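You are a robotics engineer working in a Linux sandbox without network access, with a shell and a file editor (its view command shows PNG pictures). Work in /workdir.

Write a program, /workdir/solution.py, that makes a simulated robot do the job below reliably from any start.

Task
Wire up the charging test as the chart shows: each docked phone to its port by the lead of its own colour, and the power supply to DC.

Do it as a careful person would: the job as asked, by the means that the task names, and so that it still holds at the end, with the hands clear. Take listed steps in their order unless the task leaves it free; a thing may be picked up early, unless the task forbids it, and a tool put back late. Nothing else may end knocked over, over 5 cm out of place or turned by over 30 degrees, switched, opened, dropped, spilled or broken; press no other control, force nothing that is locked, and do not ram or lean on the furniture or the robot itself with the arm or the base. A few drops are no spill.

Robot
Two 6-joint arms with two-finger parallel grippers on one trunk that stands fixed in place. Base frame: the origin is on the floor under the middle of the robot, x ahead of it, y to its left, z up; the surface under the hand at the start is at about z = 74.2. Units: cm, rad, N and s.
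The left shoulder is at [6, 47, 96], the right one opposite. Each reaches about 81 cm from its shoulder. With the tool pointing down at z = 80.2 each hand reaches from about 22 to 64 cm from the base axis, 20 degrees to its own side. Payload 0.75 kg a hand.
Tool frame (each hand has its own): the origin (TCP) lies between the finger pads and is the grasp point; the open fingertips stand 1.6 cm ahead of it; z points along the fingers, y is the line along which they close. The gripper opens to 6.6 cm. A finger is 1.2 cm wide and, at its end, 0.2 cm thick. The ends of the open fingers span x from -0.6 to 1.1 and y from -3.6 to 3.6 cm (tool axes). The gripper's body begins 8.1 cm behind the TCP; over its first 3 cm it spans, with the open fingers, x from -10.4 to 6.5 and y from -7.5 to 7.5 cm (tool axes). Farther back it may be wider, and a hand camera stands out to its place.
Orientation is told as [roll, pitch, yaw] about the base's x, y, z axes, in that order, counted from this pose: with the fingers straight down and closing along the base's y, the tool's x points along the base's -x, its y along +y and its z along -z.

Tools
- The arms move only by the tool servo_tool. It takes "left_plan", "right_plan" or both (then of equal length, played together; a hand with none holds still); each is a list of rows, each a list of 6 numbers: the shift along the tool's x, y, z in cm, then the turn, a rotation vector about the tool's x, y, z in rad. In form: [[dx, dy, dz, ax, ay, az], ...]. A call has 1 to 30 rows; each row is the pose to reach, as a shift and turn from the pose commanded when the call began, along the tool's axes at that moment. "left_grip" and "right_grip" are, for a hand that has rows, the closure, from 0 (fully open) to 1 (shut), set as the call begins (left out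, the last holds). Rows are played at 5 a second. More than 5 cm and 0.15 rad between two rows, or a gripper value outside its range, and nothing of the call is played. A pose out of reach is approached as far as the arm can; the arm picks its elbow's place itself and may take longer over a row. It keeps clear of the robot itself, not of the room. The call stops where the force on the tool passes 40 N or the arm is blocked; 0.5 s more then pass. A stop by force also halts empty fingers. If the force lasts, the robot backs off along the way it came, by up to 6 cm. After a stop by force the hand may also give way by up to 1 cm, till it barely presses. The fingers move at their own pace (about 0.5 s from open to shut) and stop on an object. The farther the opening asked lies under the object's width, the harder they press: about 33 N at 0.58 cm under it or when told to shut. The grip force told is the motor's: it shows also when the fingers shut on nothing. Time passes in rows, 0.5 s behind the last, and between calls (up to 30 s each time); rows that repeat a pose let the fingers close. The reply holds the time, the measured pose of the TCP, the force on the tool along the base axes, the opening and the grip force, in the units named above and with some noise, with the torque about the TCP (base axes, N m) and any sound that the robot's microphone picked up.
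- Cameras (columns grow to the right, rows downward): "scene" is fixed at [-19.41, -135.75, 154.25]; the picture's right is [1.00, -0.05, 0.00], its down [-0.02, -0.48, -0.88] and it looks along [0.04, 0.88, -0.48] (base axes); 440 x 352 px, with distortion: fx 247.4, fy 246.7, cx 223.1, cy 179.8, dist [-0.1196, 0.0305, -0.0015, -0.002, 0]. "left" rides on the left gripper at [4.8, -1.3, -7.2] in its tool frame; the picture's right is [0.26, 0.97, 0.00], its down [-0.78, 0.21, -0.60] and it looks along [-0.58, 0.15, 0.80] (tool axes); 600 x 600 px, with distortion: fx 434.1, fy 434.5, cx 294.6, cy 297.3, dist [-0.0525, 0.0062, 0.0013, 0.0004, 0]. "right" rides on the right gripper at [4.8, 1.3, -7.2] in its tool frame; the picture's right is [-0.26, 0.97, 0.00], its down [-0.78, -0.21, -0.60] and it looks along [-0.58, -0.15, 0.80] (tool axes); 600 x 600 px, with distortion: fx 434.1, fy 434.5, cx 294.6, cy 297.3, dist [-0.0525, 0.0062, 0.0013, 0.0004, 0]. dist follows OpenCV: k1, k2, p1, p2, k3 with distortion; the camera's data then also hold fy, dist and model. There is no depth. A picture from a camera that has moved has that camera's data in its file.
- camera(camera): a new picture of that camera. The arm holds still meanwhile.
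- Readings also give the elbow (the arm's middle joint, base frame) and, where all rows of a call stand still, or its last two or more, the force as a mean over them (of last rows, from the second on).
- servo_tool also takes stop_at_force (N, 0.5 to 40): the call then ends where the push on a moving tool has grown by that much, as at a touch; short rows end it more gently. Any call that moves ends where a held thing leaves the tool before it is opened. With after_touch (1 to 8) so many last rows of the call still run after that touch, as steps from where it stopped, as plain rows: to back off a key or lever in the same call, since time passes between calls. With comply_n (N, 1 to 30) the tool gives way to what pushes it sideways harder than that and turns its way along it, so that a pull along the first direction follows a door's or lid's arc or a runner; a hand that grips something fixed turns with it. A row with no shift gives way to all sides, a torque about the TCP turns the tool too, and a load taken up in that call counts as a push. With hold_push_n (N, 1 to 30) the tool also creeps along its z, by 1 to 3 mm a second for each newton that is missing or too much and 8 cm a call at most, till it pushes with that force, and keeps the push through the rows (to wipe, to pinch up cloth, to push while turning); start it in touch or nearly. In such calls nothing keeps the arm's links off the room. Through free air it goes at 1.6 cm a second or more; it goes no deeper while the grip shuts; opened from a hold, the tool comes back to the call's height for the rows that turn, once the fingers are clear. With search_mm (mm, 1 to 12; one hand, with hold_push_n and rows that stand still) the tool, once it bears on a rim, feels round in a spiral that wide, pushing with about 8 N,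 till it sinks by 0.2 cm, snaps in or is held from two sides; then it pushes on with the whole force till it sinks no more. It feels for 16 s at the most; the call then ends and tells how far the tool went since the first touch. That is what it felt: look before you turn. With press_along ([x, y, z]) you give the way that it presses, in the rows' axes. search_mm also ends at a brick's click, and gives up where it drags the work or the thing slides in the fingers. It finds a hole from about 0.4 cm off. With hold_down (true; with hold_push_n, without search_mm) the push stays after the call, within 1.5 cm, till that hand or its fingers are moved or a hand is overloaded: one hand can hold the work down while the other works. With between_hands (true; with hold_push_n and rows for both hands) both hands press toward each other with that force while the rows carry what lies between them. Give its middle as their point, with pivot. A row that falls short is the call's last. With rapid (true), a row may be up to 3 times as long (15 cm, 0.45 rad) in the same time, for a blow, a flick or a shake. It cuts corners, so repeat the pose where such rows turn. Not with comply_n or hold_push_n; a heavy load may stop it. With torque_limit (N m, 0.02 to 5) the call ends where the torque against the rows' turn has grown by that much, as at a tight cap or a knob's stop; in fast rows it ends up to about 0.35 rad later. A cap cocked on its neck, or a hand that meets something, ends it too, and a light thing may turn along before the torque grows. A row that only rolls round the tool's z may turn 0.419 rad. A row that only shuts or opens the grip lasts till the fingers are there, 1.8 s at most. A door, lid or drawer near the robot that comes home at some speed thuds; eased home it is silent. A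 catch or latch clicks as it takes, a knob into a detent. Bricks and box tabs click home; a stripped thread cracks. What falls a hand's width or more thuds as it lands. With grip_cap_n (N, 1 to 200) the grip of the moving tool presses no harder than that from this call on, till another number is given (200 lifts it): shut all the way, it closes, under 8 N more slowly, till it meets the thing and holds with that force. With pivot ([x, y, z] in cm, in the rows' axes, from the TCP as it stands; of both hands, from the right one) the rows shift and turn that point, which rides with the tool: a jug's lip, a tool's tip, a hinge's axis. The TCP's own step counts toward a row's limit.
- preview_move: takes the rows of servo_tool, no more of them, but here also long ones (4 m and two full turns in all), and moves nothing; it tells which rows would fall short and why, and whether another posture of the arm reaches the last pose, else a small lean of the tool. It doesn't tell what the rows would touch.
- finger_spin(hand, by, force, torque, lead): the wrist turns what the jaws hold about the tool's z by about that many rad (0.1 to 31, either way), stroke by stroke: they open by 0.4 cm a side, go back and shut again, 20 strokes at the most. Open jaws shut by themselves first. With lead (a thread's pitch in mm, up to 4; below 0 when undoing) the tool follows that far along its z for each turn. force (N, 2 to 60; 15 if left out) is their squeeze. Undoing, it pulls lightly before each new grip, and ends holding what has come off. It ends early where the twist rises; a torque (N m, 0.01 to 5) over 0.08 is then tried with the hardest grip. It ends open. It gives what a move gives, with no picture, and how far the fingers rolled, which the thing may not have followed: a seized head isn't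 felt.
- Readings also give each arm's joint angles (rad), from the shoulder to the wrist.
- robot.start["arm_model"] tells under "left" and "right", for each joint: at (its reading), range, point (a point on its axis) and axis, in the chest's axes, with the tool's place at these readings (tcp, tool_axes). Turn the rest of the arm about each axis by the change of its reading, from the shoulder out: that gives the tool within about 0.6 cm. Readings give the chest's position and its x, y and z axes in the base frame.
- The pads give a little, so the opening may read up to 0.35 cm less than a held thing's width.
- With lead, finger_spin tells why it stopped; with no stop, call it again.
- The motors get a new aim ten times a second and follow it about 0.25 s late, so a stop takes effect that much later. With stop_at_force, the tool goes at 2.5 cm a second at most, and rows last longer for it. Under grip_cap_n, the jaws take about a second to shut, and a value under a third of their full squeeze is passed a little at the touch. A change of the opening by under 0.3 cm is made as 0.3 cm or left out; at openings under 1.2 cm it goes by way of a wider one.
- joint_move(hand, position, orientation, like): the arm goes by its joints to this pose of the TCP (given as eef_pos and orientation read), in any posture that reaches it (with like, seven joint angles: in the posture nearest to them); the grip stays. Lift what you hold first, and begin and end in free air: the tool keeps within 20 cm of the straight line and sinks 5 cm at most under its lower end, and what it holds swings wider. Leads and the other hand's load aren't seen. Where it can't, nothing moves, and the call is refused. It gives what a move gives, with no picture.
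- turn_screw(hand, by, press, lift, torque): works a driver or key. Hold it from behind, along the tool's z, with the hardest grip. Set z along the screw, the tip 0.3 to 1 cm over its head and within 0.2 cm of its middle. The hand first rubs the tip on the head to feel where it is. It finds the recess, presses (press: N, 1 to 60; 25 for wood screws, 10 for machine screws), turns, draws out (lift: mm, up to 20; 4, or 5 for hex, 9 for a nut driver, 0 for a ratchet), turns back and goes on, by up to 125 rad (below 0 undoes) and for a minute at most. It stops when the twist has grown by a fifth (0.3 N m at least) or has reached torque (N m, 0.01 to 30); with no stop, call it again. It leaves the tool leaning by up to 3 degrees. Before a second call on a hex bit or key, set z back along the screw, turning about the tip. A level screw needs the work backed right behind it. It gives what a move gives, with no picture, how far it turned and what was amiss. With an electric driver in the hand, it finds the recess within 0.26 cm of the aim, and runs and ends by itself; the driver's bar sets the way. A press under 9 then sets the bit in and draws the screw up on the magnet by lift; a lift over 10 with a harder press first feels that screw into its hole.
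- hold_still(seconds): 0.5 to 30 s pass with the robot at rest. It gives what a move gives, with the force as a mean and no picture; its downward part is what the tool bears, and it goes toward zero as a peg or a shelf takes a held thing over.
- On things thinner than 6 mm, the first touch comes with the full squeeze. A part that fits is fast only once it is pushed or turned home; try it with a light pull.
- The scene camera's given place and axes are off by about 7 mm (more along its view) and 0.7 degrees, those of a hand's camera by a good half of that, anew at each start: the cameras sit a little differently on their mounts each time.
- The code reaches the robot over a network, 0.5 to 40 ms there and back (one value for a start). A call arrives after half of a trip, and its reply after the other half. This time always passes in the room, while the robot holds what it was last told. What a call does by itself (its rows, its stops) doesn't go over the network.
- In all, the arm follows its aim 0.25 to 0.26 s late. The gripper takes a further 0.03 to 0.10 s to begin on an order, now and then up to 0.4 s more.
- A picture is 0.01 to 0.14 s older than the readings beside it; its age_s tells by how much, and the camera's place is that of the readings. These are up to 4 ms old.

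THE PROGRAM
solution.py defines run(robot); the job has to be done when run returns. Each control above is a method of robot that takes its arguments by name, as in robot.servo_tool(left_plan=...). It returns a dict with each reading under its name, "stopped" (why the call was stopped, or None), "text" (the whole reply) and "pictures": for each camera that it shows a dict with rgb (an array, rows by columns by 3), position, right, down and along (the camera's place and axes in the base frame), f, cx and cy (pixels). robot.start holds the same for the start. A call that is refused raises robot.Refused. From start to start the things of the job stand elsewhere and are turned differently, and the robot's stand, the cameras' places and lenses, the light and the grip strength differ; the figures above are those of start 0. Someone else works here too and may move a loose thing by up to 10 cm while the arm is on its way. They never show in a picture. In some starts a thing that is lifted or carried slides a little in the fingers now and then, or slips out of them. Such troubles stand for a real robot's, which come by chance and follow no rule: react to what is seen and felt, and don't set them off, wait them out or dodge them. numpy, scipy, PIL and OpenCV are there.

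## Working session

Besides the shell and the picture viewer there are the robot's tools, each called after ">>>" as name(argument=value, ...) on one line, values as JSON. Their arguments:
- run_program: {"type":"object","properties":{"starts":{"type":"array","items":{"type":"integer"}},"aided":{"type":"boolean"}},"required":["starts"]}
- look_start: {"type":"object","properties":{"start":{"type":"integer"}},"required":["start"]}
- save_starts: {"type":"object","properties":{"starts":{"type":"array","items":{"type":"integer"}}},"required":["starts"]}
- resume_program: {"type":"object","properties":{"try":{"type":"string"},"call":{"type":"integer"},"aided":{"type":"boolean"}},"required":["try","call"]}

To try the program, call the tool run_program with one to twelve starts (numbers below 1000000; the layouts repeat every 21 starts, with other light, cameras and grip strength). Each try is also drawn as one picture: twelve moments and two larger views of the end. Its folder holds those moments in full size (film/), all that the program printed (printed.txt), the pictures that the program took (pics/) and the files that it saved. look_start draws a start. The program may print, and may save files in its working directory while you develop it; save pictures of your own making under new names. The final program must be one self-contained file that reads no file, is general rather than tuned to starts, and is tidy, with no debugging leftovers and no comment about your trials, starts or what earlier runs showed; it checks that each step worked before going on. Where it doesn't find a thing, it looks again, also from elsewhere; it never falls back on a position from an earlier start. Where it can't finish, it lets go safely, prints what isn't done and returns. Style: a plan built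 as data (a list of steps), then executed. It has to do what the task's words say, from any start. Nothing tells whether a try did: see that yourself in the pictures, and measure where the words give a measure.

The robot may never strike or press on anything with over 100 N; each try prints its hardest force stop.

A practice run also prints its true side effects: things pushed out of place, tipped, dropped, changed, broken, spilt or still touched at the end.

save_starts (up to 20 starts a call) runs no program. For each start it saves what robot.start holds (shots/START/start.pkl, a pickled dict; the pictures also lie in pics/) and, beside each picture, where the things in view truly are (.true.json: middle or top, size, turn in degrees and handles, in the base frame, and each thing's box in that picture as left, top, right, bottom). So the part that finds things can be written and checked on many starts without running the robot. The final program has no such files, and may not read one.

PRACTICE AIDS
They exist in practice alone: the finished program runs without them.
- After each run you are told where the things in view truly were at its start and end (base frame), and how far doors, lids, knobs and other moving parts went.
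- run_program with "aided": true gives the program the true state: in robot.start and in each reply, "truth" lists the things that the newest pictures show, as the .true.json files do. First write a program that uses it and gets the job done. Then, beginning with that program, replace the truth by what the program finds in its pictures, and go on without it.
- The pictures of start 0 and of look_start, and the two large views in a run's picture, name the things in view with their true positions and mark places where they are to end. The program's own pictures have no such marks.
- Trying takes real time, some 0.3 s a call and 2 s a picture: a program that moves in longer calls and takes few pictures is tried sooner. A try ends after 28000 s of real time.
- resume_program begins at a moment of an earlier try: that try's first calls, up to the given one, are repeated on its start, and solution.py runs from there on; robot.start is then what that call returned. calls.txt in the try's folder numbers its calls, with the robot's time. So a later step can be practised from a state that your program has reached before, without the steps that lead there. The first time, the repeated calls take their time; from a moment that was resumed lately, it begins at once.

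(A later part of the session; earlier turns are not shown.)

```bash
cd /workdir/dev && sed -n 1,420p src/9_job.py
```

```text
# ------------------------------------------------------------ knowing the bench

PLUGS = {colour: [Plug(colour, "slim"), Plug(colour, "wide")] for colour in HUES}
PLUGS["black"] = [Plug("black", "round")]
SURVEY = [((-22, 28, 23), 0, -15), ((-21, 8, 24), 0, 0), ((-16, 6, 11), 25, 20), ((-14, 26, 11), 25, -35)]
SWEEP = grid([-20, -8], [-40, -24, -8, 8, 24, 40], [0])
CHART_SPOTS = CHART_MIDDLE + grid([6], [-10, -20, 0, -28, 8]) @ [CHART_UP, Y]


class Bench:
    """Looks at the bench, and remembers which plugs are home and where the others were last seen."""

    def __init__(self, robot):
        self.robot = robot
        self.arms = [Arm(robot, name) for name in HANDS]
        self.calibration = Calibration(self.arms)
        self.sightings, self.home, self.ajar, self.latched = [], [], {}, {}
        self.phones = {colour: np.zeros(len(DOCKS)) for colour in HUES}
        self.rows = {}

    @property
    def boxes(self):
        """What the fingers must keep off: the rig, and the plugs in it with the stiff ends of their leads."""
        plugs = [[apply(link.socket, [(-5, -1, -0.6), (0, 1, 0.6)])] for link in self.home + list(self.ajar)]
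        return np.vstack([RIG_BOXES] + plugs)

    @property
    def pops(self):
        """How often a plug has been heard to come out of a socket."""
        return sum(arm.pops for arm in self.arms)

    def use(self, arm):
        """Gets the other arm out of this one's way."""
        for other in self.arms:
            if other is not arm:
                other.park()
        return arm

    def nearest_arm(self, point):
        return max(self.arms, key=lambda arm: arm.slack(tool_pose(point, (0, 0, 0))))

    def look(self, arm):
        view = arm.view()
        self.calibration.see_rig(arm, view)
        return view

    def look_at(self, arm, point, distance, tilt=0):
        """A view of a point from above, or as much more from the front as the arm's reach needs."""
        poses = [arm.vantage(point, distance, (tilt + more) * DEG) for more in (0, 8, 16, 24)]
        self.use(arm).travel(next((pose for pose in poses if arm.slack(pose) > 0), poses[-1]), opening=OPEN_WIDTH)
        if arm.astray:
            arm.reset()
        return self.look(arm)

    def take_in(self, arm, view):
        """Learns all that a view with an open hand shows. Tells whether it shows the rig."""
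        self.calibration.see_fingers(arm, view)
        if not self.calibration.see_rig(arm, view):
            return False
        for colour, counts in dock_colours(view).items():
            self.phones[colour] += counts
        self.note_rows(view)
        if view.camera[2, 3] > 22:
            for colour in PLUGS:
                self.note(view, colour)
        return True

    def survey(self):
        """Calibrates each arm on the rig, noting all else on the way. Returns each phone's dock."""
        found = {arm: int(self.take_in(arm, arm.view(self.robot.start["pictures"][arm.name]))) for arm in self.arms}
        for aside in (0, 8, -8):
            for arm in [arm for arm in self.arms if aside == 0 or found[arm] < 3]:
                for place, tilt, yaw in SURVEY:
                    place = np.add(place, aside * Y) * [1, arm.side, 1]
                    place[2] = place[2] if found[arm] > 1 else max(place[2], 22)
                    self.use(arm).travel(tool_pose(place, (0, -tilt * DEG, arm.side * yaw * DEG)))
                    found[arm] += self.take_in(arm, arm.view())
        phones = pair_off(self.phones, DOCKS, 6)
        if min(found.values()) < 3 or phones is None:
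            raise Trouble("the cameras do not make out the charger and the docked phones")
        return phones

    def note_rows(self, view):
        for colour, likenesses in read_rows(view).items():
            if likenesses.max() > self.rows.get(colour, np.zeros(1)).max():
                self.rows[colour] = likenesses

    def read_chart(self):
        """The port that the chart gives for each colour."""
        views = [(arm, spot, 50) for spot in CHART_SPOTS for arm in self.arms]
        views.sort(key=lambda view: -min(view[0].slack(view[0].vantage(*view[1:], 45 * DEG)), 2))
        while not pair_off(self.rows, DIGITS, 0.6):
            if not views:
                raise Trouble("the chart cannot be read")
            self.note_rows(self.look_at(*views.pop(0), 45))
        return pair_off(self.rows, DIGITS, 0.6)

    def loose(self, plug):
        """How many plugs of this sort are not in a socket."""
        return (2 if plug.colour == "black" else 1) - sum(link.plug is plug for link in self.home)

    def note(self, view, colour, expected=None):
        """Remembers and returns the loose plugs of a colour in the view; an expected one may be half hidden."""
        plugs = [plug for plug in PLUGS[colour] if self.loose(plug)]
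        if not plugs:
            return []
        known = [old for old in self.sightings if old.plug.colour == colour]
        fresh = []
        for new in find_plugs(view, plugs, self.boxes, [old.place for old in known if old.score >= SURE]):
            on_mat = abs(new.place[1]) < MAT_SIDE and new.place[0] < -0.8
            if expected and new.score < 0.7 and np.linalg.norm(new.place - expected.place) < 2.5:
                turned = abs(wrap(heading(new.pose) - heading(expected.pose))) > 2
                fresh.append(Sighting(expected.plug, expected.pose if turned else new.pose, max(new.score, SURE)))
            elif on_mat or new.score > 0.7:
                fresh.append(new)
        self.forget(expected, *(old for old in known if old.gone_from(view)))
        for new in reversed(fresh):
            only = new.score > 0.8 and self.loose(new.plug) == 1
            same = [old for old in self.sightings if old.plug.colour == colour
                    and (np.linalg.norm(new.place - old.place) < 2 or only and old.plug is new.plug)]
            if new.score >= SURE or all(old.score < SURE for old in same):
                self.forget(*same)
                self.sightings.append(new)
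        return fresh

    def forget(self, *sightings):
        self.sightings = [kept for kept in self.sightings if all(kept is not other for other in sightings)]

    def known(self, plug, least=SURE):
        """The likeliest sightings of the loose plugs of this sort."""
        sightings = [seen for seen in self.sightings if seen.plug is plug and seen.score >= least]
        return sorted(sightings, key=lambda seen: -seen.score)[:self.loose(plug)]

    def recall(self, link, least=SURE):
        """The likeliest sighting of the link's plug; of a lead's two like ends, the one to the link's side."""
        return max(self.known(link.plug, least), key=lambda seen: link.side * seen.place[1], default=None)

    def sweep(self, colour, near):
        """Looks over the mat for plugs of a colour, one view at a time, outward from this point."""
        for point in sorted(SWEEP, key=lambda point: np.linalg.norm(point - near)):
            yield self.note(self.look_at(self.nearest_arm(point), point, 28), colour)

    def locate(self, link):
        """A fresh sighting of the link's plug from above, with its view."""
        plug, known = link.plug, self.recall(link)
        sweep = self.sweep(plug.colour, known.place if known else link.socket[:3, 3])
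        for _ in range(len(SWEEP) + 8):
            if len(self.known(plug)) < self.loose(plug) and next(sweep, None) is not None:
                continue
            known = self.recall(link, FAINT)
            if known is None:
                break
            count = len(self.known(plug, FAINT))
            choice = choose_grasp(self.arms, known, link.seat, self.boxes)
            view = self.look_at(choice[0].arm if choice else self.nearest_arm(known.place), known.place, 22)
            fresh = self.note(view, plug.colour, known)
            for colour in PLUGS.keys() - {plug.colour}:
                self.note(view, colour)
            known = self.recall(link, FAINT)
            if any(known is sighting for sighting in fresh) and len(self.known(plug, FAINT)) >= count:
                return known, view
        raise Hopeless("it is nowhere to be seen")

    def clear_place(self, grasp, link, sighting, view=None, **limits):
        """A clear place on the mat to which this grasp can bring a plug, and from which it can be plugged in."""
        tethers = [other.socket[:3, 3] for other in self.home if other.plug.colour == link.plug.colour]
        places, costs = resting_places(self.arms, grasp, link.seat, grasp.drawn(sighting.level), tethers, **limits)
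        view = view or self.look_at(grasp.arm, np.median(places[:, :3, 3], axis=0) + 2 * X, 27)
        room = grid(np.arange(-3.5, 3.1, 0.25), np.arange(-2.6, 2.7, 0.2), [-0.2])
        weights = np.exp(-0.5 * ((room[:, 0] / 2) ** 2 + (room[:, 1] / 1.8) ** 2))
        points = np.array([apply(pose, room) for pose in places])
        blocked = np.maximum(view.at(clutter_in(view), points), 0.2 * (1 - view.at(view.clear, points)))
        for index in np.argsort(costs + 40 * blocked @ weights / weights.sum()):
            if grasp.strain(places[index], self.boxes) < np.inf:
                return places[index]
        raise Trouble("there is no place to set it down")

    def inspect(self, link, arm=None):
        """Looks whether the link's plug is home, stands out of its socket, or is not there. Returns the view.

        One that cannot be made out counts as home if it snapped in and nothing has popped out since.
        """
        self.ajar.pop(link, None)
        self.home = [other for other in self.home if other is not link]
        point = link.seat[:3, 3] - X
        for aside in (0, 4, -4):
            view = self.look_at(arm if arm and not aside else self.nearest_arm(point), point + aside * Y, 18)
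            seen = find_in_seat(view, link.plug, link.seat)
            if link.done_by(seen):
                self.ajar.pop(link, None)
                self.home.append(link)
                return view
            if link.begun_by(seen):
                self.ajar[link] = seen
        if link not in self.ajar and self.latched.get(link) == self.pops:
            self.home.append(link)
        return view

    def look_over(self, links):
        """Inspects all these links from left to right, with one view for neighbours where it serves."""
        view = None
        for link in sorted(links, key=lambda link: -link.socket[1, 3]):
            if view is None or link not in self.home or not link.done_by(find_in_seat(view, link.plug, link.seat)):
                view = self.inspect(link)


# --------------------------------------------------------------- handling plugs

PUSHES = (4, 8, 12, 15, 17, 19, 21, 23, 25, 27, 30)
MOST_LAG = 7.6  # an arm that trails its aim by more counts as blocked
PLAIN = 0.6  # the share of a held plug's outline that shows when nothing hides it


class Hold:
    """A plug in a hand, with its pose in the tool's axes; lean makes up for the way the arm yields at a touch."""

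    def __init__(self, bench, grasp, pose):
        self.bench, self.arm, self.plug = bench, grasp.arm, grasp.plug
        along = unit(pose[:3, 0] * [1, 0, 1])
        across = Y * np.sign(pose[1, 1])
        self.held = frame(pose[:3, 3] * [1, 0, 1], np.c_[along, across, np.cross(along, across)])
        self.cov = spread(inv(self.arm.mount) @ self.held, [0.1, 0.04, 0.08, 0.03, 0.05, 0.02])
        self.lean = np.array([0.06 * self.arm.side, 0.02])
        self.support, self.misses = 0.45, 0

    def check(self):
        if not self.plug.fills(self.arm.width):
            raise Trouble("it is no longer squarely in the fingers")

    def measure(self, doubt):
        """Finds the plug anew in a picture that shows it plainly; doubt is how far it may have slid."""
        self.check()
        arm, view = self.arm, self.bench.look(self.arm)
        sides = (int(np.sign(arm.mount[1, 3])),) if self.plug.colour in HUES else (1, -1)
        mask_fingers(view, inv(arm.mount), arm.width, 2, sides)
        guess = inv(arm.mount) @ self.held
        slide = np.array([1, 0.2, 1, 0.2, 1, 0.2])
        pose, cov, support = refine(view, self.plug, guess, self.cov + spread(guess, slide * doubt))
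        if support < PLAIN:
            wider = refine(view, self.plug, guess, self.cov + spread(guess, [0.3, 0.04, 0.2, 0.04, 0.2, 0.04]), True)
            if wider[2] > max(PLAIN, support + 0.08):
                pose, cov, support = wider
        if support > min(PLAIN, self.support):
            self.held, self.cov, self.support = arm.mount @ pose, cov, support
        self.misses = 0 if support > 0.45 else self.misses + 1
        if self.misses == 3:
            raise Trouble("it does not lie in the fingers as it should")

    def tool_for(self, socket, offset):
        """The tool's pose that puts the plug's tip this far from the socket, square to it."""
        return socket @ frame(offset) @ inv(self.held @ self.plug.nose)

    def tip(self, socket):
        return (inv(socket) @ self.arm.pose @ self.held @ self.plug.nose)[:3, 3]

    def check_way(self, socket):
        seated = self.tool_for(socket, self.plug.kind.tip * X)
        blocked = meets(apply(seated, hand_points(self.arm.width)) - 0.3 * X, RIG_BOXES)
        if blocked or self.arm.slack(seated) < 0.1 or tool_angles(seated)[1] < -54 * DEG:
            raise Trouble("it has slid too far in the fingers")

    def approach(self, socket):
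        """Brings the tip to the socket's mouth in a steady forward run. Tells whether it is centred there."""
        arm = self.arm
        arm.move(self.tool_for(socket, (-5, 0, 0.8)), self.tool_for(socket, (-3, 0, 0)), pace=1.2, rest=0)
        arm.nudge(np.r_[1.3, -self.tip(socket)[1:]])
        self.measure(0.06)
        self.check_way(socket)
        tip = self.tip(socket)
        for _ in range(16):
            arm.nudge(np.r_[0.22, np.clip(0.5 * (self.lean - tip[1:]), -0.12, 0.12)])
            before, tip = tip, self.tip(socket)
            if tip[0] > -0.05 or -0.2 < tip[0] < before[0] + 0.08:
                break
        self.check()
        self.lean -= 0.5 * np.clip(tip[1:], -0.15, 0.15)
        return tip[0] > -0.3 and np.abs(tip[1:]).max() < 0.15

    def push(self, socket):
        """Pushes straight in, harder and harder, until the plug snaps home or strays; then eases off."""
        arm, start = self.arm, self.arm.pose
        lag, first = arm.aim - arm.joints, self.tip(socket)[0]
        depth, level, stops = first, 0, 0
        while level < len(PUSHES) and stops < 3 and not arm.snapped:
            follow = arm.joints_for(shifted(start, max(depth - first, 0) * X), arm.joints) + lag
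            point = apply(socket, self.tip(socket))
            for aside in np.arange(0, 0.6, 0.04):
                aim = follow + arm.give(PUSHES[level] * (X - arm.side * aside * Y), point)
                if np.linalg.norm((arm.pose_at(aim) - arm.pose)[:3, 3]) < MOST_LAG - 0.7 * stops:
                    break
            stops += not arm.glide(aim, rest=1 if level < 3 else 4)
            tip = self.tip(socket)
            if np.abs(tip[1:]).max() > 0.3 or tip[0] > self.plug.kind.tip + 0.5:
                break
            if level < 3 or tip[0] < depth + 0.06:
                level += 1
            depth = max(depth, tip[0])
        arm.glide(arm.joints + (0 if arm.snapped else lag), rest=2)

    def withdraw(self, socket):
        """Draws the tip back out of the socket. Tells whether it came."""
        for _ in range(4):
            self.arm.nudge(-1.5 * X)
            if self.tip(socket)[0] < -0.8:
                return True
        self.arm.glide(self.arm.joints)
        return self.tip(socket)[0] < 0.2

    def plug_in(self, socket):
        """Returns once the socket has taken the plug."""
        arm = self.arm
        self.measure(0.03)
        self.check_way(socket)
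        arm.travel(self.tool_for(socket, (-5.5, 0, 3)), 8, pace=2.5)
        arm.snapped = False
        for _ in range(5):
            self.measure(0.04)
            if self.approach(socket):
                self.push(socket)
            if arm.snapped or not self.withdraw(socket):
                return
            arm.move(self.tool_for(socket, (-5.5, 0, 1.5)), pace=1)
        raise Trouble("it does not go in")


def let_go(arm):
    arm.grip(arm.width + 0.8)
    back = -arm.pose[:3, 2] * [1, 1, 0]
    arm.move(shifted(arm.aimed, 3 * Z), shifted(arm.pose, 8 * Z + 4 * back), pace=1.5)


def lower(arm, goal, height=6):
    """Carries what the hand holds, at this height, to where the tool has this pose just over the mat."""
    arm.travel(shifted(goal, 2 * Z), height, pace=2.5)
    arm.move(shifted(arm.aimed, goal[:3, 3] - arm.pose[:3, 3]), pace=0.7)


def tip_over(bench, grasp, place, way):
    """Sets down a plug that was taken standing on its edge, leaning to this side so that it falls flat."""
    if place is None:
        raise Trouble("it is not squarely in the fingers")
    poses = [shifted(place, roll * Z) @ frame(turn=way * roll * X) for roll in (0.6, 0.4, 0.2)]
    lower(grasp.arm, next((pose for pose in poses if grasp.strain(pose, bench.boxes) < np.inf), place) @ grasp.tool)


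def abandon(bench, grasp, start):
    """Lays whatever the hand still holds back where it came from, but clear of the sockets."""
    arm, held = grasp.arm, grasp.arm.width > 0.03
    pose = start @ frame(-1.5 * X) if held else arm.pose @ inv(grasp.tool)
    place = lying(grasp.plug, (np.clip(pose[0, 3], -22, -8), pose[1, 3]), heading(pose))
    bench.sightings.append(Sighting(grasp.plug, place, 1.0))
    try:
        if held:
            if arm.pose[0, 3] > -6:
                arm.nudge(-3 * X)
            lower(arm, place @ grasp.tool, 9)
    finally:
        let_go(arm)


def slacken(bench, grasp, pose):
    """Moves a plug that is held askew back along its lead, which eases the twist on it."""
    back = -3 * pose[:3, 0]
    if grasp.strain(shifted(pose, back), bench.boxes) < np.inf and pose[0, 3] + back[0] > MAT_FRONT:
        grasp.arm.nudge(back + 0.2 * Z)


def take(bench, grasp, sighting):
    """Closes in on a plug by sight and shuts the fingers on it. Returns its pose in the tool's axes."""
    arm, seen = grasp.arm, sighting
    goal, up = grasp.pose_of(seen) @ grasp.tool, Z
    arm.travel(shifted(goal, 4 * Z), 10, opening=grasp.opening)
    if arm.astray:
        raise Trouble("the hand did not get there")
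    if grasp.by_body:
        seen, cov = find_again(bench.look(arm), seen)
        goal, up = grasp.suited_to(seen, bench.boxes)
    arm.move(shifted(goal, 2.5 * up), shifted(goal, 1.2 * up), pace=1.5)
    if grasp.by_body:
        seen, _ = find_again(bench.look(arm), seen, cov)
        goal, up = grasp.suited_to(seen, bench.boxes)
    arm.correct(shifted(goal, np.clip((arm.pose - goal)[2, 3], 0.8, 1.1) * up))
    arm.settle(goal)
    arm.grip(0)
    least, most = (0.55, 2 * grasp.half + 0.6) if grasp.by_body else (0.02, 0.7)
    if not least < arm.width < most:
        raise Trouble("the fingers did not close on it")
    return inv(arm.pose) @ seen.pose


def tow(arm, way):
    """Pulls what the hand holds this far, bit by bit, and eases off if it does not follow."""
    start, aimed = arm.pose, arm.aimed
    for part in np.linspace(0, 1, int(np.linalg.norm(way) / 1.8) + 2)[1:]:
        arm.move(shifted(aimed, part * way), pace=1, rest=0)
        if (shifted(start, part * way) - arm.pose)[:3, 3] @ unit(way) > 2.4 and -arm.force @ unit(way) > 13:
            arm.glide(arm.joints)
            raise Trouble("it is held fast")


def pick_up(bench, grasp, sighting):
    """Takes a plug, draws it out from under what is over it, and lifts it. Returns its pose in the tool's axes."""
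    arm = bench.use(grasp.arm)
    try:
        held = take(bench, grasp, sighting)
        if grasp.by_body and arm.width > 2 * grasp.half + 0.03:
            slacken(bench, grasp, sighting.level)
            raise Trouble("it did not lie flat")
        if grasp.drag:
            tow(arm, (grasp.drawn(sighting.level) - sighting.level)[:3, 3] + 0.3 * Z)
        arm.move(shifted(arm.aimed, (4.9 + 0.6 * max(-grasp.spot[0, 3], 0)) * Z), pace=1.3)
    except Trouble:
        if sighting.score <= SURE and arm.width < 0.55:
            bench.forget(sighting)
        let_go(arm)
        raise
    bench.forget(sighting)
    return held
```

```bash
cd /workdir/dev && sed -n '421,$p' src/9_job.py; cat t32.py; cat t31.py
```

```text
# -------------------------------------------------------------------- the job

MOST_GOES, MOST_FAILURES, ROUNDS = 10, 4, 3


@dataclass(eq=False)
class Link:
    """A plug and the socket it belongs in; of a lead's two like ends, it is the one to this side."""
    plug: Plug
    name: str
    socket: np.ndarray
    side: int = 1

    def __str__(self):
        return f"{self.plug} into {self.name}"

    @property
    def seat(self):
        return self.socket @ frame(-self.plug.kind.half[0] * X)

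    def done_by(self, sighting):
        return sighting.score > SURE and np.linalg.norm(sighting.place - self.seat[:3, 3]) < 0.25

    def begun_by(self, sighting):
        tip = (inv(self.socket) @ sighting.pose @ self.plug.nose)[:3, 3]
        return sighting.score > SURE and tip[0] > -0.2 and np.abs(tip[1:]).max() < 0.5


def harm(bench, first, later):
    """How likely the first link's lead is to fall across the later link's plug, to twist it or to drag it away."""
    moved, waiting = bench.recall(first), bench.recall(later)
    if first is later or moved is None or waiting is None:
        return 0.0
    parts = np.linspace(0, 1, 30)
    start, end = first.socket[:2, 3] - (3, 0), apply(moved.level, -11 * X)[:2]
    misses = np.linalg.norm(start + parts[:, None] * (end - start) - waiting.place[:2], axis=1)
    cover = np.max(np.exp(-0.5 * (misses / (2.5 + 1.5 * parts)) ** 2) * np.interp(parts, [0, 0.4], [3, 1]))
    if first.plug.colour != later.plug.colour:
        return cover
    stop = handover(bench.arms, waiting, later.seat)
    loops = (moved.place[1] - waiting.place[1]) * (first.socket[1, 3] - later.socket[1, 3]) < 0
    span = 0 if stop is None else max(np.linalg.norm(stop - first.socket[:3, 3]) - 15, 0)
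    twist_risk = (3 if loops else 1) * (0.8 * (stop is not None) + 0.0045 * span ** 2)
    return cover + twist_risk + 0.04 * max(np.linalg.norm(waiting.place - first.socket[:3, 3]) - 25, 0)


def tidiest(bench, links):
    """The links in the order in which the fewest loose plugs get buried."""
    harms = np.array([[harm(bench, first, later) for later in links] for first in links])
    orders = np.array(list(itertools.permutations(range(len(links)))))
    first, later = np.triu_indices(len(links), 1)
    hands = np.array([bench.nearest_arm(link.socket[:3, 3]).side for link in links])
    costs = harms[orders[:, first], orders[:, later]].sum(1) + 0.005 * np.abs(np.diff(hands[orders])).sum(1)
    return [links[index] for index in orders[np.argmin(costs)]]


def wiring(phones, chart):
    """The links to make: both ends of the phones' leads, and both ends of the supply's."""
    def port(plug, name):
        return Link(plug, f"port {name}", frame((CHARGER[0][0], PORTS[name], PORT_Z)))

    leads = []
    for colour, name in chart.items():
        slim, wide = PLUGS[colour]
        leads += [Link(slim, f"the {colour} phone", frame((0, phones[colour], DOCK_SOCKET_Z))), port(wide, name)]
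    plug, = PLUGS["black"]
    return leads, [port(plug, "DC"), Link(plug, "the supply", frame((SUPPLY[0][0], OUTLET, OUTLET_Z)), side=-1)]


def choose(bench, arms, link, failed=(), detour=2.0):
    """Where the link's plug is, a view of it, how to take it, and whether it can then be plugged in at once."""
    sighting, view = (bench.ajar.pop(link), None) if link in bench.ajar else bench.locate(link)
    around = view and Surroundings(view, sighting)
    choice = choose_grasp(arms, sighting, link.seat, bench.boxes, around, failed, detour)
    if choice is None:
        raise Hopeless("no hand can get at it")
    grasp, direct = choice
    return sighting, view, grasp if around else replace(grasp, drag=3), direct


def handle(bench, link, sighting, view, grasp, place, go=0):
    """Takes a plug and lays it at this place; with no place, plugs it in unless it was standing on its edge."""
    arm, start = grasp.arm, grasp.drawn(sighting.level)
    held = pick_up(bench, grasp, sighting)
    try:
        if grasp.by_body and not link.plug.fills(arm.width):
            place = bench.clear_place(grasp, link, sighting, view, least=6) if place is None and view else place
            tip_over(bench, grasp, place, (-1) ** go)
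        elif place is None:
            Hold(bench, grasp, held).plug_in(link.socket)
            bench.latched[link] = bench.pops if arm.snapped else None
        else:
            lower(arm, place @ grasp.tool)
    except Trouble:
        abandon(bench, grasp, start)
        raise
    let_go(arm)
    if place is None:
        bench.inspect(link, arm)
    else:
        bench.sightings.append(Sighting(link.plug, place, 1.0))


def lay_aside(bench, link):
    """Lays a plug of the supply's lead where the phones' leads will not come down on it."""
    leftmost = OUTLET + 2 + 3.5 * link.side
    sighting, view, grasp, _ = choose(bench, [bench.nearest_arm((-14, leftmost, 0))], link, detour=0)
    handle(bench, link, sighting, view, grasp, bench.clear_place(grasp, link, sighting, leftmost=leftmost))


def connect(bench, link):
    """Works at a link until its plug is seen to be home, or too many goes in a row have failed."""
    failed = []
    for go in range(MOST_GOES):
        if link in bench.home or len(failed) == MOST_FAILURES:
            return
        grasp = None
        try:
            sighting, view, grasp, direct = choose(bench, bench.arms, link, failed, 2 + 0.5 * go)
            place = None if direct else bench.clear_place(grasp, link, sighting)
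            handle(bench, link, sighting, view, grasp, place, go)
            failed.clear()
        except Trouble as trouble:
            print(f"{link}: {trouble}")
            if isinstance(trouble, Hopeless):
                return
            failed += [grasp] if grasp else []


def review(bench, links):
    """Looks over these links, and makes good what is amiss."""
    bench.look_over(links)
    for _ in range(ROUNDS):
        if any(link not in bench.home for link in links):
            for link in links:
                connect(bench, link)
            bench.look_over(links)


def stand_clear(_, arm):
    arm.park()


def make_plan(bench, leads, power):
    """The steps, each an action and what it acts on: first the phones are wired up, then the supply."""
    leads = tidiest(bench, leads)
    in_the_way = sum(harm(bench, link, power[0]) for link in leads) > 1.5
    return ([(lay_aside, link) for link in reversed(power) if in_the_way and bench.recall(link).place[1] > OUTLET + 4]
            + [(connect, link) for link in leads] + [(review, leads)]
            + [(connect, link) for link in power] + [(review, leads + power)])


def execute(bench, plan):
    """Does the steps in their order, each once more if it is stopped."""
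    for action, subject in plan:
        for _ in range(2):
            try:
                action(bench, subject)
                break
            except Trouble as trouble:
                print(f"{action.__name__}: {trouble}")


def run(robot):
    bench = Bench(robot)
    leads, power, plan = [], [], []
    try:
        leads, power = wiring(bench.survey(), bench.read_chart())
        plan = make_plan(bench, leads, power)
    except Trouble as trouble:
        print("Not done: any of the wiring, as", trouble)
    execute(bench, plan + [(stand_clear, arm) for arm in bench.arms])
    for link in leads + power:
        if link not in bench.home:
            print("Not done:", link)
from replay import *
from show import recs
import core as C
run='034_start56'; b,S=surveyed(run); log,st,R,view=recs(run); l=S['rs']; b.home=[v for k,v in S.items() if k not in('rs','DC','ly')]
for i in (408,422,447):
    v=view([r for r in R if r['i']==i][0]); s=find_plugs(v,[l.plug],b.boxes)[0]; A=Surroundings(v,s)
    print(i,s.place,heading(s.pose)/DEG)
    if len(sys.argv)>1:
      for k in range(1,18,2):
        g=Grasp(b.arms[0],l.plug,0,A.lead[k],CORD,.45); g.drag=A.drag(g.spot,b.boxes); T=s.level@g.spot
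        print('  ',k,T[:2,3],round(heading(T)/DEG),'drag %.1f'%g.drag,np.round(b.arms[0].leeway(s.level@g.tool),2),[round(float(g.strain(g.drawn(s.level,p),b.boxes)),1) for p in (0,.5,1)])
    for _ in range(3):
        o=choose_grasp(b.arms,s,l.seat,b.boxes,A)
        if not o: print('  none'); break
        g,d=o; print('  ->',g.arm.name,round(g.tilt/DEG),g.spot[:2,3],round(heading(g.spot)/DEG),g.drag,d)
        if d: break
        P,c=resting_places(b.arms,g,l.seat,g.drawn(s.level),[S['rw'].socket[:3,3]]); print('   ',['%.0f,%.0f,%.0f:%.1f'%(*P[i][:2,3],heading(P[i])/DEG,c[i]) for i in (0,3,10,30,100)]); s=Sighting(l.plug,P[0],1); A=None
from replay import *
def case(run,n,x,y,h,home):
    b,S=surveyed(run); l=S[n]; s=Sighting(l.plug,lying(l.plug,(x,y),h*DEG),1); b.home=[S[k] for k in home]
    print([(g.arm.name[0],round(g.tilt/DEG),round(c,1)) for g,c in plugging_grasps(b.arms,l.plug,l.seat)])
    for _ in range(3):
        g,d=choose_grasp(b.arms,s,l.seat,b.boxes); print(' ',g.arm.name,round(g.tilt/DEG),g.spot[0,3],d)
        if d: break
        R,c=resting_places(b.arms,g,l.seat,s.level,[o.socket[:3,3] for o in b.home if o.plug.colour==l.plug.colour])
        print('   ',['%.0f,%.0f,%.0f:%.1f'%(*R[i][:2,3],heading(R[i])/DEG,c[i]) for i in (0,3,10,30,60,100,129)]); s=Sighting(l.plug,R[0],1)
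case('031_start0','yw',-13.6,-.6,71,['ys','bs']); case('031_start16','rw',-5,-14,21,['bs']); case('031_start2','DC',-8,-24,-11,['bs','ys'])
```

```bash
cd /workdir/dev && cat src/4_arm.py; python3 t32.py v
```

```text
# ------------------------------------------------------------------- the arms

OPEN_WIDTH = 6.6
PARK = np.array([30.0, 42.0, 100.0])
CLEAR_SIGHT = unit([-0.3, 0, 0.95])
JOINT_STIFFNESS = np.array([74, 400, 290, 50, 110, 8.0]) * 100


class Chain:
    """One arm's kinematics, from the robot's own model."""

    def __init__(self, model, chest):
        self.moving = [i for i, axis in enumerate(model["axis"]) if np.linalg.norm(axis) > 0.5]
        self.zero = np.array(model["at"])[self.moving]
        self.limits = np.array(model["range"])[self.moving]
        self.axes = unit(np.array(model["axis"])[self.moving]) @ chest[:3, :3].T
        self.points = apply(chest, np.array(model["point"])[self.moving])
        self.tool = chest @ frame(model["tcp"], Rotation.from_matrix(np.array(model["tool_axes"]).T).as_matrix())
        self.shoulder = self.points[1]
        self.wrist = apply(inv(self.tool), self.points[4])
        self.upper, self.lower = np.linalg.norm(np.diff(self.points[[1, 2, 4]], axis=0), axis=1)
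        farthest = frame(turn=self.axes[1] * (self.limits[1, 1] - self.zero[1]))
        self.most_lean = np.arccos(unit(apply(farthest, self.points[2] - self.shoulder))[2])

    def forward(self, joints):
        """The tool's pose, and its shift and turn for each joint's turn."""
        turn, shift, axes, points = np.eye(3), np.zeros(3), [], []
        for axis, point, angle in zip(self.axes, self.points, joints - self.zero):
            axes.append(turn @ axis)
            points.append(turn @ point + shift)
            link = cv2.Rodrigues(axis * angle)[0]
            shift, turn = shift + turn @ (point - link @ point), turn @ link
        pose = frame(shift, turn) @ self.tool
        return pose, np.vstack([np.cross(axes, pose[:3, 3] - points).T, np.transpose(axes)])

    def inverse(self, goal, joints):
        for _ in range(40):
            pose, jacobian = self.forward(joints)
            error = np.r_[goal[:3, 3] - pose[:3, 3], twist(goal @ inv(pose))[3:]]
            if np.abs(error).max() < 1e-5:
                break
            step = np.linalg.lstsq(jacobian, error, rcond=None)[0]
            joints = joints + step * min(1, 0.3 / np.abs(step).max())
        return joints

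    def leeway(self, poses, offsets):
        """For tool poses: how much farther the arm could reach, and how far its wrist is from locking."""
        away = (poses @ np.r_[self.wrist, 1])[..., :3] - self.shoulder
        out, up, lean = np.hypot(away[..., 0], away[..., 1]), away[..., 2], self.most_lean + offsets[1]
        slack = self.lower - np.hypot(out - self.upper * np.sin(lean), up - self.upper * np.cos(lean))
        far = np.hypot(out, up)
        corner = (self.lower ** 2 + far ** 2 - self.upper ** 2) / (2 * self.lower * far)
        slope = np.arctan2(up, out) - np.arccos(np.minimum(corner, 1))
        ahead = unit(away * [1, 1, 0])
        aside, closing, fingers = np.cross(Z, ahead), poses[..., :3, 1], poses[..., :3, 2]
        bend = np.sin(slope) * (fingers * ahead).sum(-1) - np.cos(slope) * fingers[..., 2] - max(offsets[4], 0)
        sideways = np.abs((fingers * aside).sum(-1))
        roll = np.arccos(np.clip((closing * aside).sum(-1), -1, 1)) + np.arctan2(sideways, bend)
        return slack, np.minimum(bend + 3.5 * sideways ** 2 - 0.17, 2.9 - roll)

    def angles(self, pose):
        """Roll, pitch and yaw, the yaw within half a turn of the way the arm points."""
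        angles, away = tool_angles(pose), apply(pose, self.wrist) - self.shoulder
        bearing = np.arctan2(away[1], away[0])
        angles[2] = bearing + wrap(angles[2] - bearing)
        return angles


class Arm:
    """One arm with its camera. Its poses are in rig axes, and as true as the calibration is."""

    def __init__(self, robot, name):
        start = robot.start
        self.robot, self.name, self.side = robot, name, 1 if name == "left" else -1
        chest = frame(start["chest position"], Rotation.from_matrix(np.array(start["chest axes"]).T).as_matrix())
        self.chain = Chain(start["arm_model"][name], chest)
        self.snapped, self.pops = False, 0
        self.base = np.eye(4)
        self.read(start)
        self.aim = self.joints
        self.told_mount = inv(self.chain.forward(self.joints)[0]) @ View(start["pictures"][name]).told
        self.errors = np.zeros(12)
        self.parked = False

    def read(self, reply):
        pose = tool_pose(reply[self.name + "_eef_pos"], reply[self.name + "_orientation"])
        self.joints = self.chain.inverse(pose, np.array(reply[self.name + "_joint angles"])[self.chain.moving])
        self.width = reply[self.name + "_width"]
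        self.force = self.base[:3, :3] @ reply[self.name + "_ft_force"]
        self.snapped |= "snap" in str(reply.get("heard"))
        self.pops += "pop" in str(reply.get("heard"))

    @property
    def mount(self):
        return self.told_mount @ untwist(self.errors[6:])

    @property
    def pose(self):
        return self.pose_at(self.joints)

    @property
    def aimed(self):
        return self.pose_at(self.aim)

    @property
    def astray(self):
        """Whether the hand, in free air, is farther from its aim than soft joints explain."""
        miss = twist(inv(self.aimed) @ self.pose)
        return np.linalg.norm(miss[:3]) > 4 or np.linalg.norm(miss[3:]) > 0.2

    def pose_at(self, joints):
        return self.base @ self.chain.forward(joints + self.errors[:6])[0]

    def joints_for(self, pose, near):
        return self.chain.inverse(inv(self.base) @ pose, near + self.errors[:6]) - self.errors[:6]

    def leeway(self, poses):
        return self.chain.leeway(inv(self.base) @ poses, self.errors)

    def slack(self, pose):
        return self.leeway(pose)[0]

    def strain(self, poses, beyond=np.inf):
        """How awkward poses are for the arm, by its reach and its wrist; this much more if beyond either."""
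        slack, ease = self.leeway(poses)
        cost = np.interp(slack, [-20, 0.35, 0.9, 2.2, 15], [12, 1.6, 0.65, 0, -0.15]) + 2.5 * np.maximum(0.28 - ease, 0)
        return cost + np.where((slack > 0.35) & (ease > 0), 0, beyond)

    def feasible(self, place, angles):
        """The tool at this place and these angles of the base, drawn within reach and tilted less if need be."""
        for pitch in np.r_[np.arange(angles[1], 0, 0.01), max(angles[1], 0)]:
            pose = self.base @ tool_pose(place, (angles[0], pitch, angles[2]))
            slack, ease = self.leeway(pose)
            if ease > -0.04:
                break
        inward = unit(apply(self.base, self.chain.shoulder) - apply(pose, self.chain.wrist))
        return shifted(pose, max(0.2 - slack, 0) * inward)

    def vantage(self, target, distance, tilt):
        """The tool's pose from which the camera has this point in clear sight."""
        pose = tool_pose(target, (0, -tilt, 0))
        return pose @ frame(-self.mount[:3, 3] - distance * CLEAR_SIGHT)

    def give(self, force, point):
        """How far the soft joints give way while the tool puts this force on this point."""
        jacobian = self.chain.forward(self.joints + self.errors[:6])[1]
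        wrench = np.array([force, np.cross(point - self.pose[:3, 3], force)]) @ self.base[:3, :3]
        return jacobian.T @ wrench.ravel() / JOINT_STIFFNESS

    def order(self, control, **arguments):
        try:
            reply = control(**arguments)
        except self.robot.Refused as refusal:
            raise Trouble(f"a move was refused: {refusal}") from refusal
        self.read(reply)
        return reply

    def play(self, path, opening=None):
        """Moves through these joint postures, one a row. Tells whether it ran to the end."""
        grip = {} if opening is None else {self.name + "_grip": float(np.clip(1 - opening / OPEN_WIDTH, 0, 1))}
        self.parked = False
        for first in range(0, len(path), 30):
            part = path[first:first + 30]
            origin = inv(self.chain.forward(self.aim)[0])
            rows = [twist(origin @ self.chain.forward(joints)[0]).tolist() for joints in part]
            if self.order(self.robot.servo_tool, **{self.name + "_plan": rows}, **grip)["stopped"]:
                self.aim = self.joints
                return False
            self.aim = self.chain.inverse(self.chain.forward(part[-1])[0], self.joints)
        return True

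    def between(self, start, end, shift, turn):
        """Postures from one to another, with the tool at most this shift and turn apart.

        The shoulder of an outstretched arm has little strength to spare, so it turns slowly.
        """
        change = twist(inv(self.pose_at(start)) @ self.pose_at(end))
        rates = 0.15, np.interp(start[1], [0.5, 1.0], [0.12, 0.04]), 0.15, 0.3, 0.3, 0.3
        parts = np.linalg.norm(change[:3]) / shift, np.linalg.norm(change[3:]) / turn, *np.abs(end - start) / rates
        return list(np.linspace(start, end, int(max(parts)) + 2)[1:])

    def glide(self, joints, rest=1):
        """Moves the aim to this posture nearby, all joints together."""
        return self.play(self.between(self.aim, joints, 2, 0.08) + [joints] * rest)

    def correct(self, goal):
        """Makes up for how far the soft joints have come to rest from this pose."""
        self.glide(self.aim + self.joints_for(goal, self.joints) - self.joints)

    def move(self, *poses, pace=3.5, rest=1, opening=None):
        """Moves the tool along straight lines through these poses, at pace cm a row."""
        path = [self.aim]
        ends = [inv(self.base) @ pose for pose in (self.aimed, *poses)]
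        ends = [np.r_[end[:3, 3], self.chain.angles(end)] for end in ends]
        for start, end in zip(ends, ends[1:]):
            change = end - start
            count = int(max(np.linalg.norm(change[:3]) / pace, np.linalg.norm(change[3:]) / 0.11)) + 1
            for stop in np.linspace(start, end, count + 1)[1:]:
                path += self.between(path[-1], self.joints_for(self.feasible(stop[:3], stop[3:]), path[-1]), 4.8, 0.13)
        if not self.play(path[1:] + [path[-1]] * rest, opening):
            raise Trouble(f"the {self.name} arm was stopped on its way")

    def nudge(self, by, pace=1.0):
        self.move(shifted(self.aimed, by), pace=pace, rest=0)

    def settle(self, goal):
        """Comes down the last bit to this pose in spite of the joints' friction, and does not lean on the mat."""
        self.nudge((goal - self.pose)[:3, 3], pace=0.5)
        for _ in range(6):
            miss = (goal - self.pose)[:3, 3]
            if miss[2] > -0.12 or self.force[2] > 9:
                break
            self.nudge(np.clip(miss * [0.5, 0.5, 1.2], -0.4, 0.4))
        for _ in range(3):
            if self.force[2] > 12:
                self.nudge(0.15 * Z)

    def travel(self, goal, height=12.0, **options):
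        """Goes to a pose by way of at least this height."""
        over = [shifted(pose, (height - pose[2, 3]) * Z) for pose in (self.aimed, goal) if pose[2, 3] < height]
        self.move(*over, goal, **options)

    def reset(self):
        """Takes the arm up and then by its joints to its aim, whatever posture it has got into."""
        goal, like = self.aim, np.zeros(7)
        pose, like[self.chain.moving], self.aim = self.chain.forward(goal)[0], goal, self.joints
        self.nudge(max(14 - self.pose[2, 3], 0) * Z, pace=3)
        self.order(self.robot.joint_move, hand=self.name, position=pose[:3, 3].tolist(),
                   orientation=tool_angles(pose).tolist(), like=like.tolist())
        self.aim = self.joints

    def park(self):
        if not self.parked:
            self.travel(self.base @ tool_pose(PARK * [1, self.side, 1], (0, 0, 0)), 16, pace=4.5, opening=OPEN_WIDTH)
            self.parked = True

    def grip(self, opening):
        self.play([self.aim] * 4, opening)

    def view(self, picture=None):
        view = View(picture or self.robot.camera(camera=self.name)["pictures"][self.name])
        mask_fingers(view, inv(self.mount), self.width, 6)
        return view


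408 [-12.16  10.86   0.39] 146.5901675890228
   1 [-10.25   9.6 ] 147 drag 0.0 [16.82 -0.17] [inf, inf, inf]
   3 [-9.44  9.01] 144 drag 0.0 [15.88 -0.22] [inf, inf, inf]
   5 [-8.7   8.34] 135 drag 0.0 [14.94 -0.12] [inf, inf, inf]
   7 [-8.07  7.57] 127 drag 0.0 [14.01  0.03] [0.5, 0.5, 0.5]
   9 [-7.51  6.74] 124 drag 10.6 [13.1   0.07] [inf, inf, inf]
   11 [-7.    5.88] 121 drag 11.5 [12.2   0.11] [inf, inf, inf]
   13 [-6.44  5.04] 124 drag 12.4 [11.28  0.06] [inf, inf, inf]
   15 [-5.89  4.21] 124 drag 13.3 [10.35  0.05] [inf, inf, inf]
   17 [-5.34  3.38] 124 drag 14.2 [9.42 0.04] [inf, inf, inf]
  -> left 0 [-5.24  0.49] -20 0.0 False
    ['-12,11,75:0.4', '-13,11,75:0.6', '-12,9,75:0.7', '-11,8,75:1.0', '-10,17,75:1.5']
  -> left 30 [0.6 0. ] 0 0.0 True
422 [-13.51  11.16   0.38] 156.92453377656574
   1 [-11.42  10.21] 154 drag 0.0 [18.03 -0.03] [inf, inf, inf]
   3 [-10.55   9.71] 148 drag 0.0 [17.11 -0.13] [inf, inf, inf]
   5 [-9.79  9.06] 137 drag 0.0 [16.18 -0.15] [inf, inf, inf]
   7 [-9.21  8.25] 123 drag 0.0 [15.27  0.09] [0.3, 0.3, 0.3]
   9 [-8.83  7.33] 111 drag 10.2 [14.44  0.28] [-0.1, inf, inf]
   11 [-8.54  6.37] 105 drag 10.8 [13.65  0.37] [-0.1, inf, inf]
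   13 [-8.33  5.39] 100 drag 11.4 [12.89  0.46] [-0.1, inf, inf]
   15 [-8.23  4.4 ] 97 drag 11.9 [12.2   0.49] [-0.1, inf, -0.0]
   17 [-8.07  3.41] 100 drag 12.4 [11.44  0.43] [-0.1, inf, 0.4]
  -> left 3 [0.6 0. ] 0 0.0 True
447 [-11.35  10.5    0.95] 129.2224169416723
   1 [-9.73  8.91] 146 drag 0.0 [16.04 -0.16] [inf, inf, inf]
   3 [-8.87  8.39] 149 drag 7.6 [15.1  -0.12] [inf, inf, inf]
   5 [-7.98  7.95] 155 drag 8.5 [14.17 -0.02] [inf, inf, inf]
   7 [-7.02  7.67] 166 drag 9.3 [13.28  0.17] [0.1, inf, inf]
   9 [-6.06  7.39] 164 drag 10.2 [12.38  0.11] [inf, inf, inf]
   11 [-5.1  7.1] 164 drag 11.0 [11.47  0.11] [inf, inf, inf]
   13 [-4.14  6.82] 164 drag 11.8 [10.56  0.1 ] [inf, inf, inf]
   15 [-3.19  6.51] 164 drag 12.6 [9.64 0.09] [inf, inf, inf]
   17 [-2.21  6.3 ] 169 drag 13.4 [8.74 0.19] [inf, inf, inf]
  none
```

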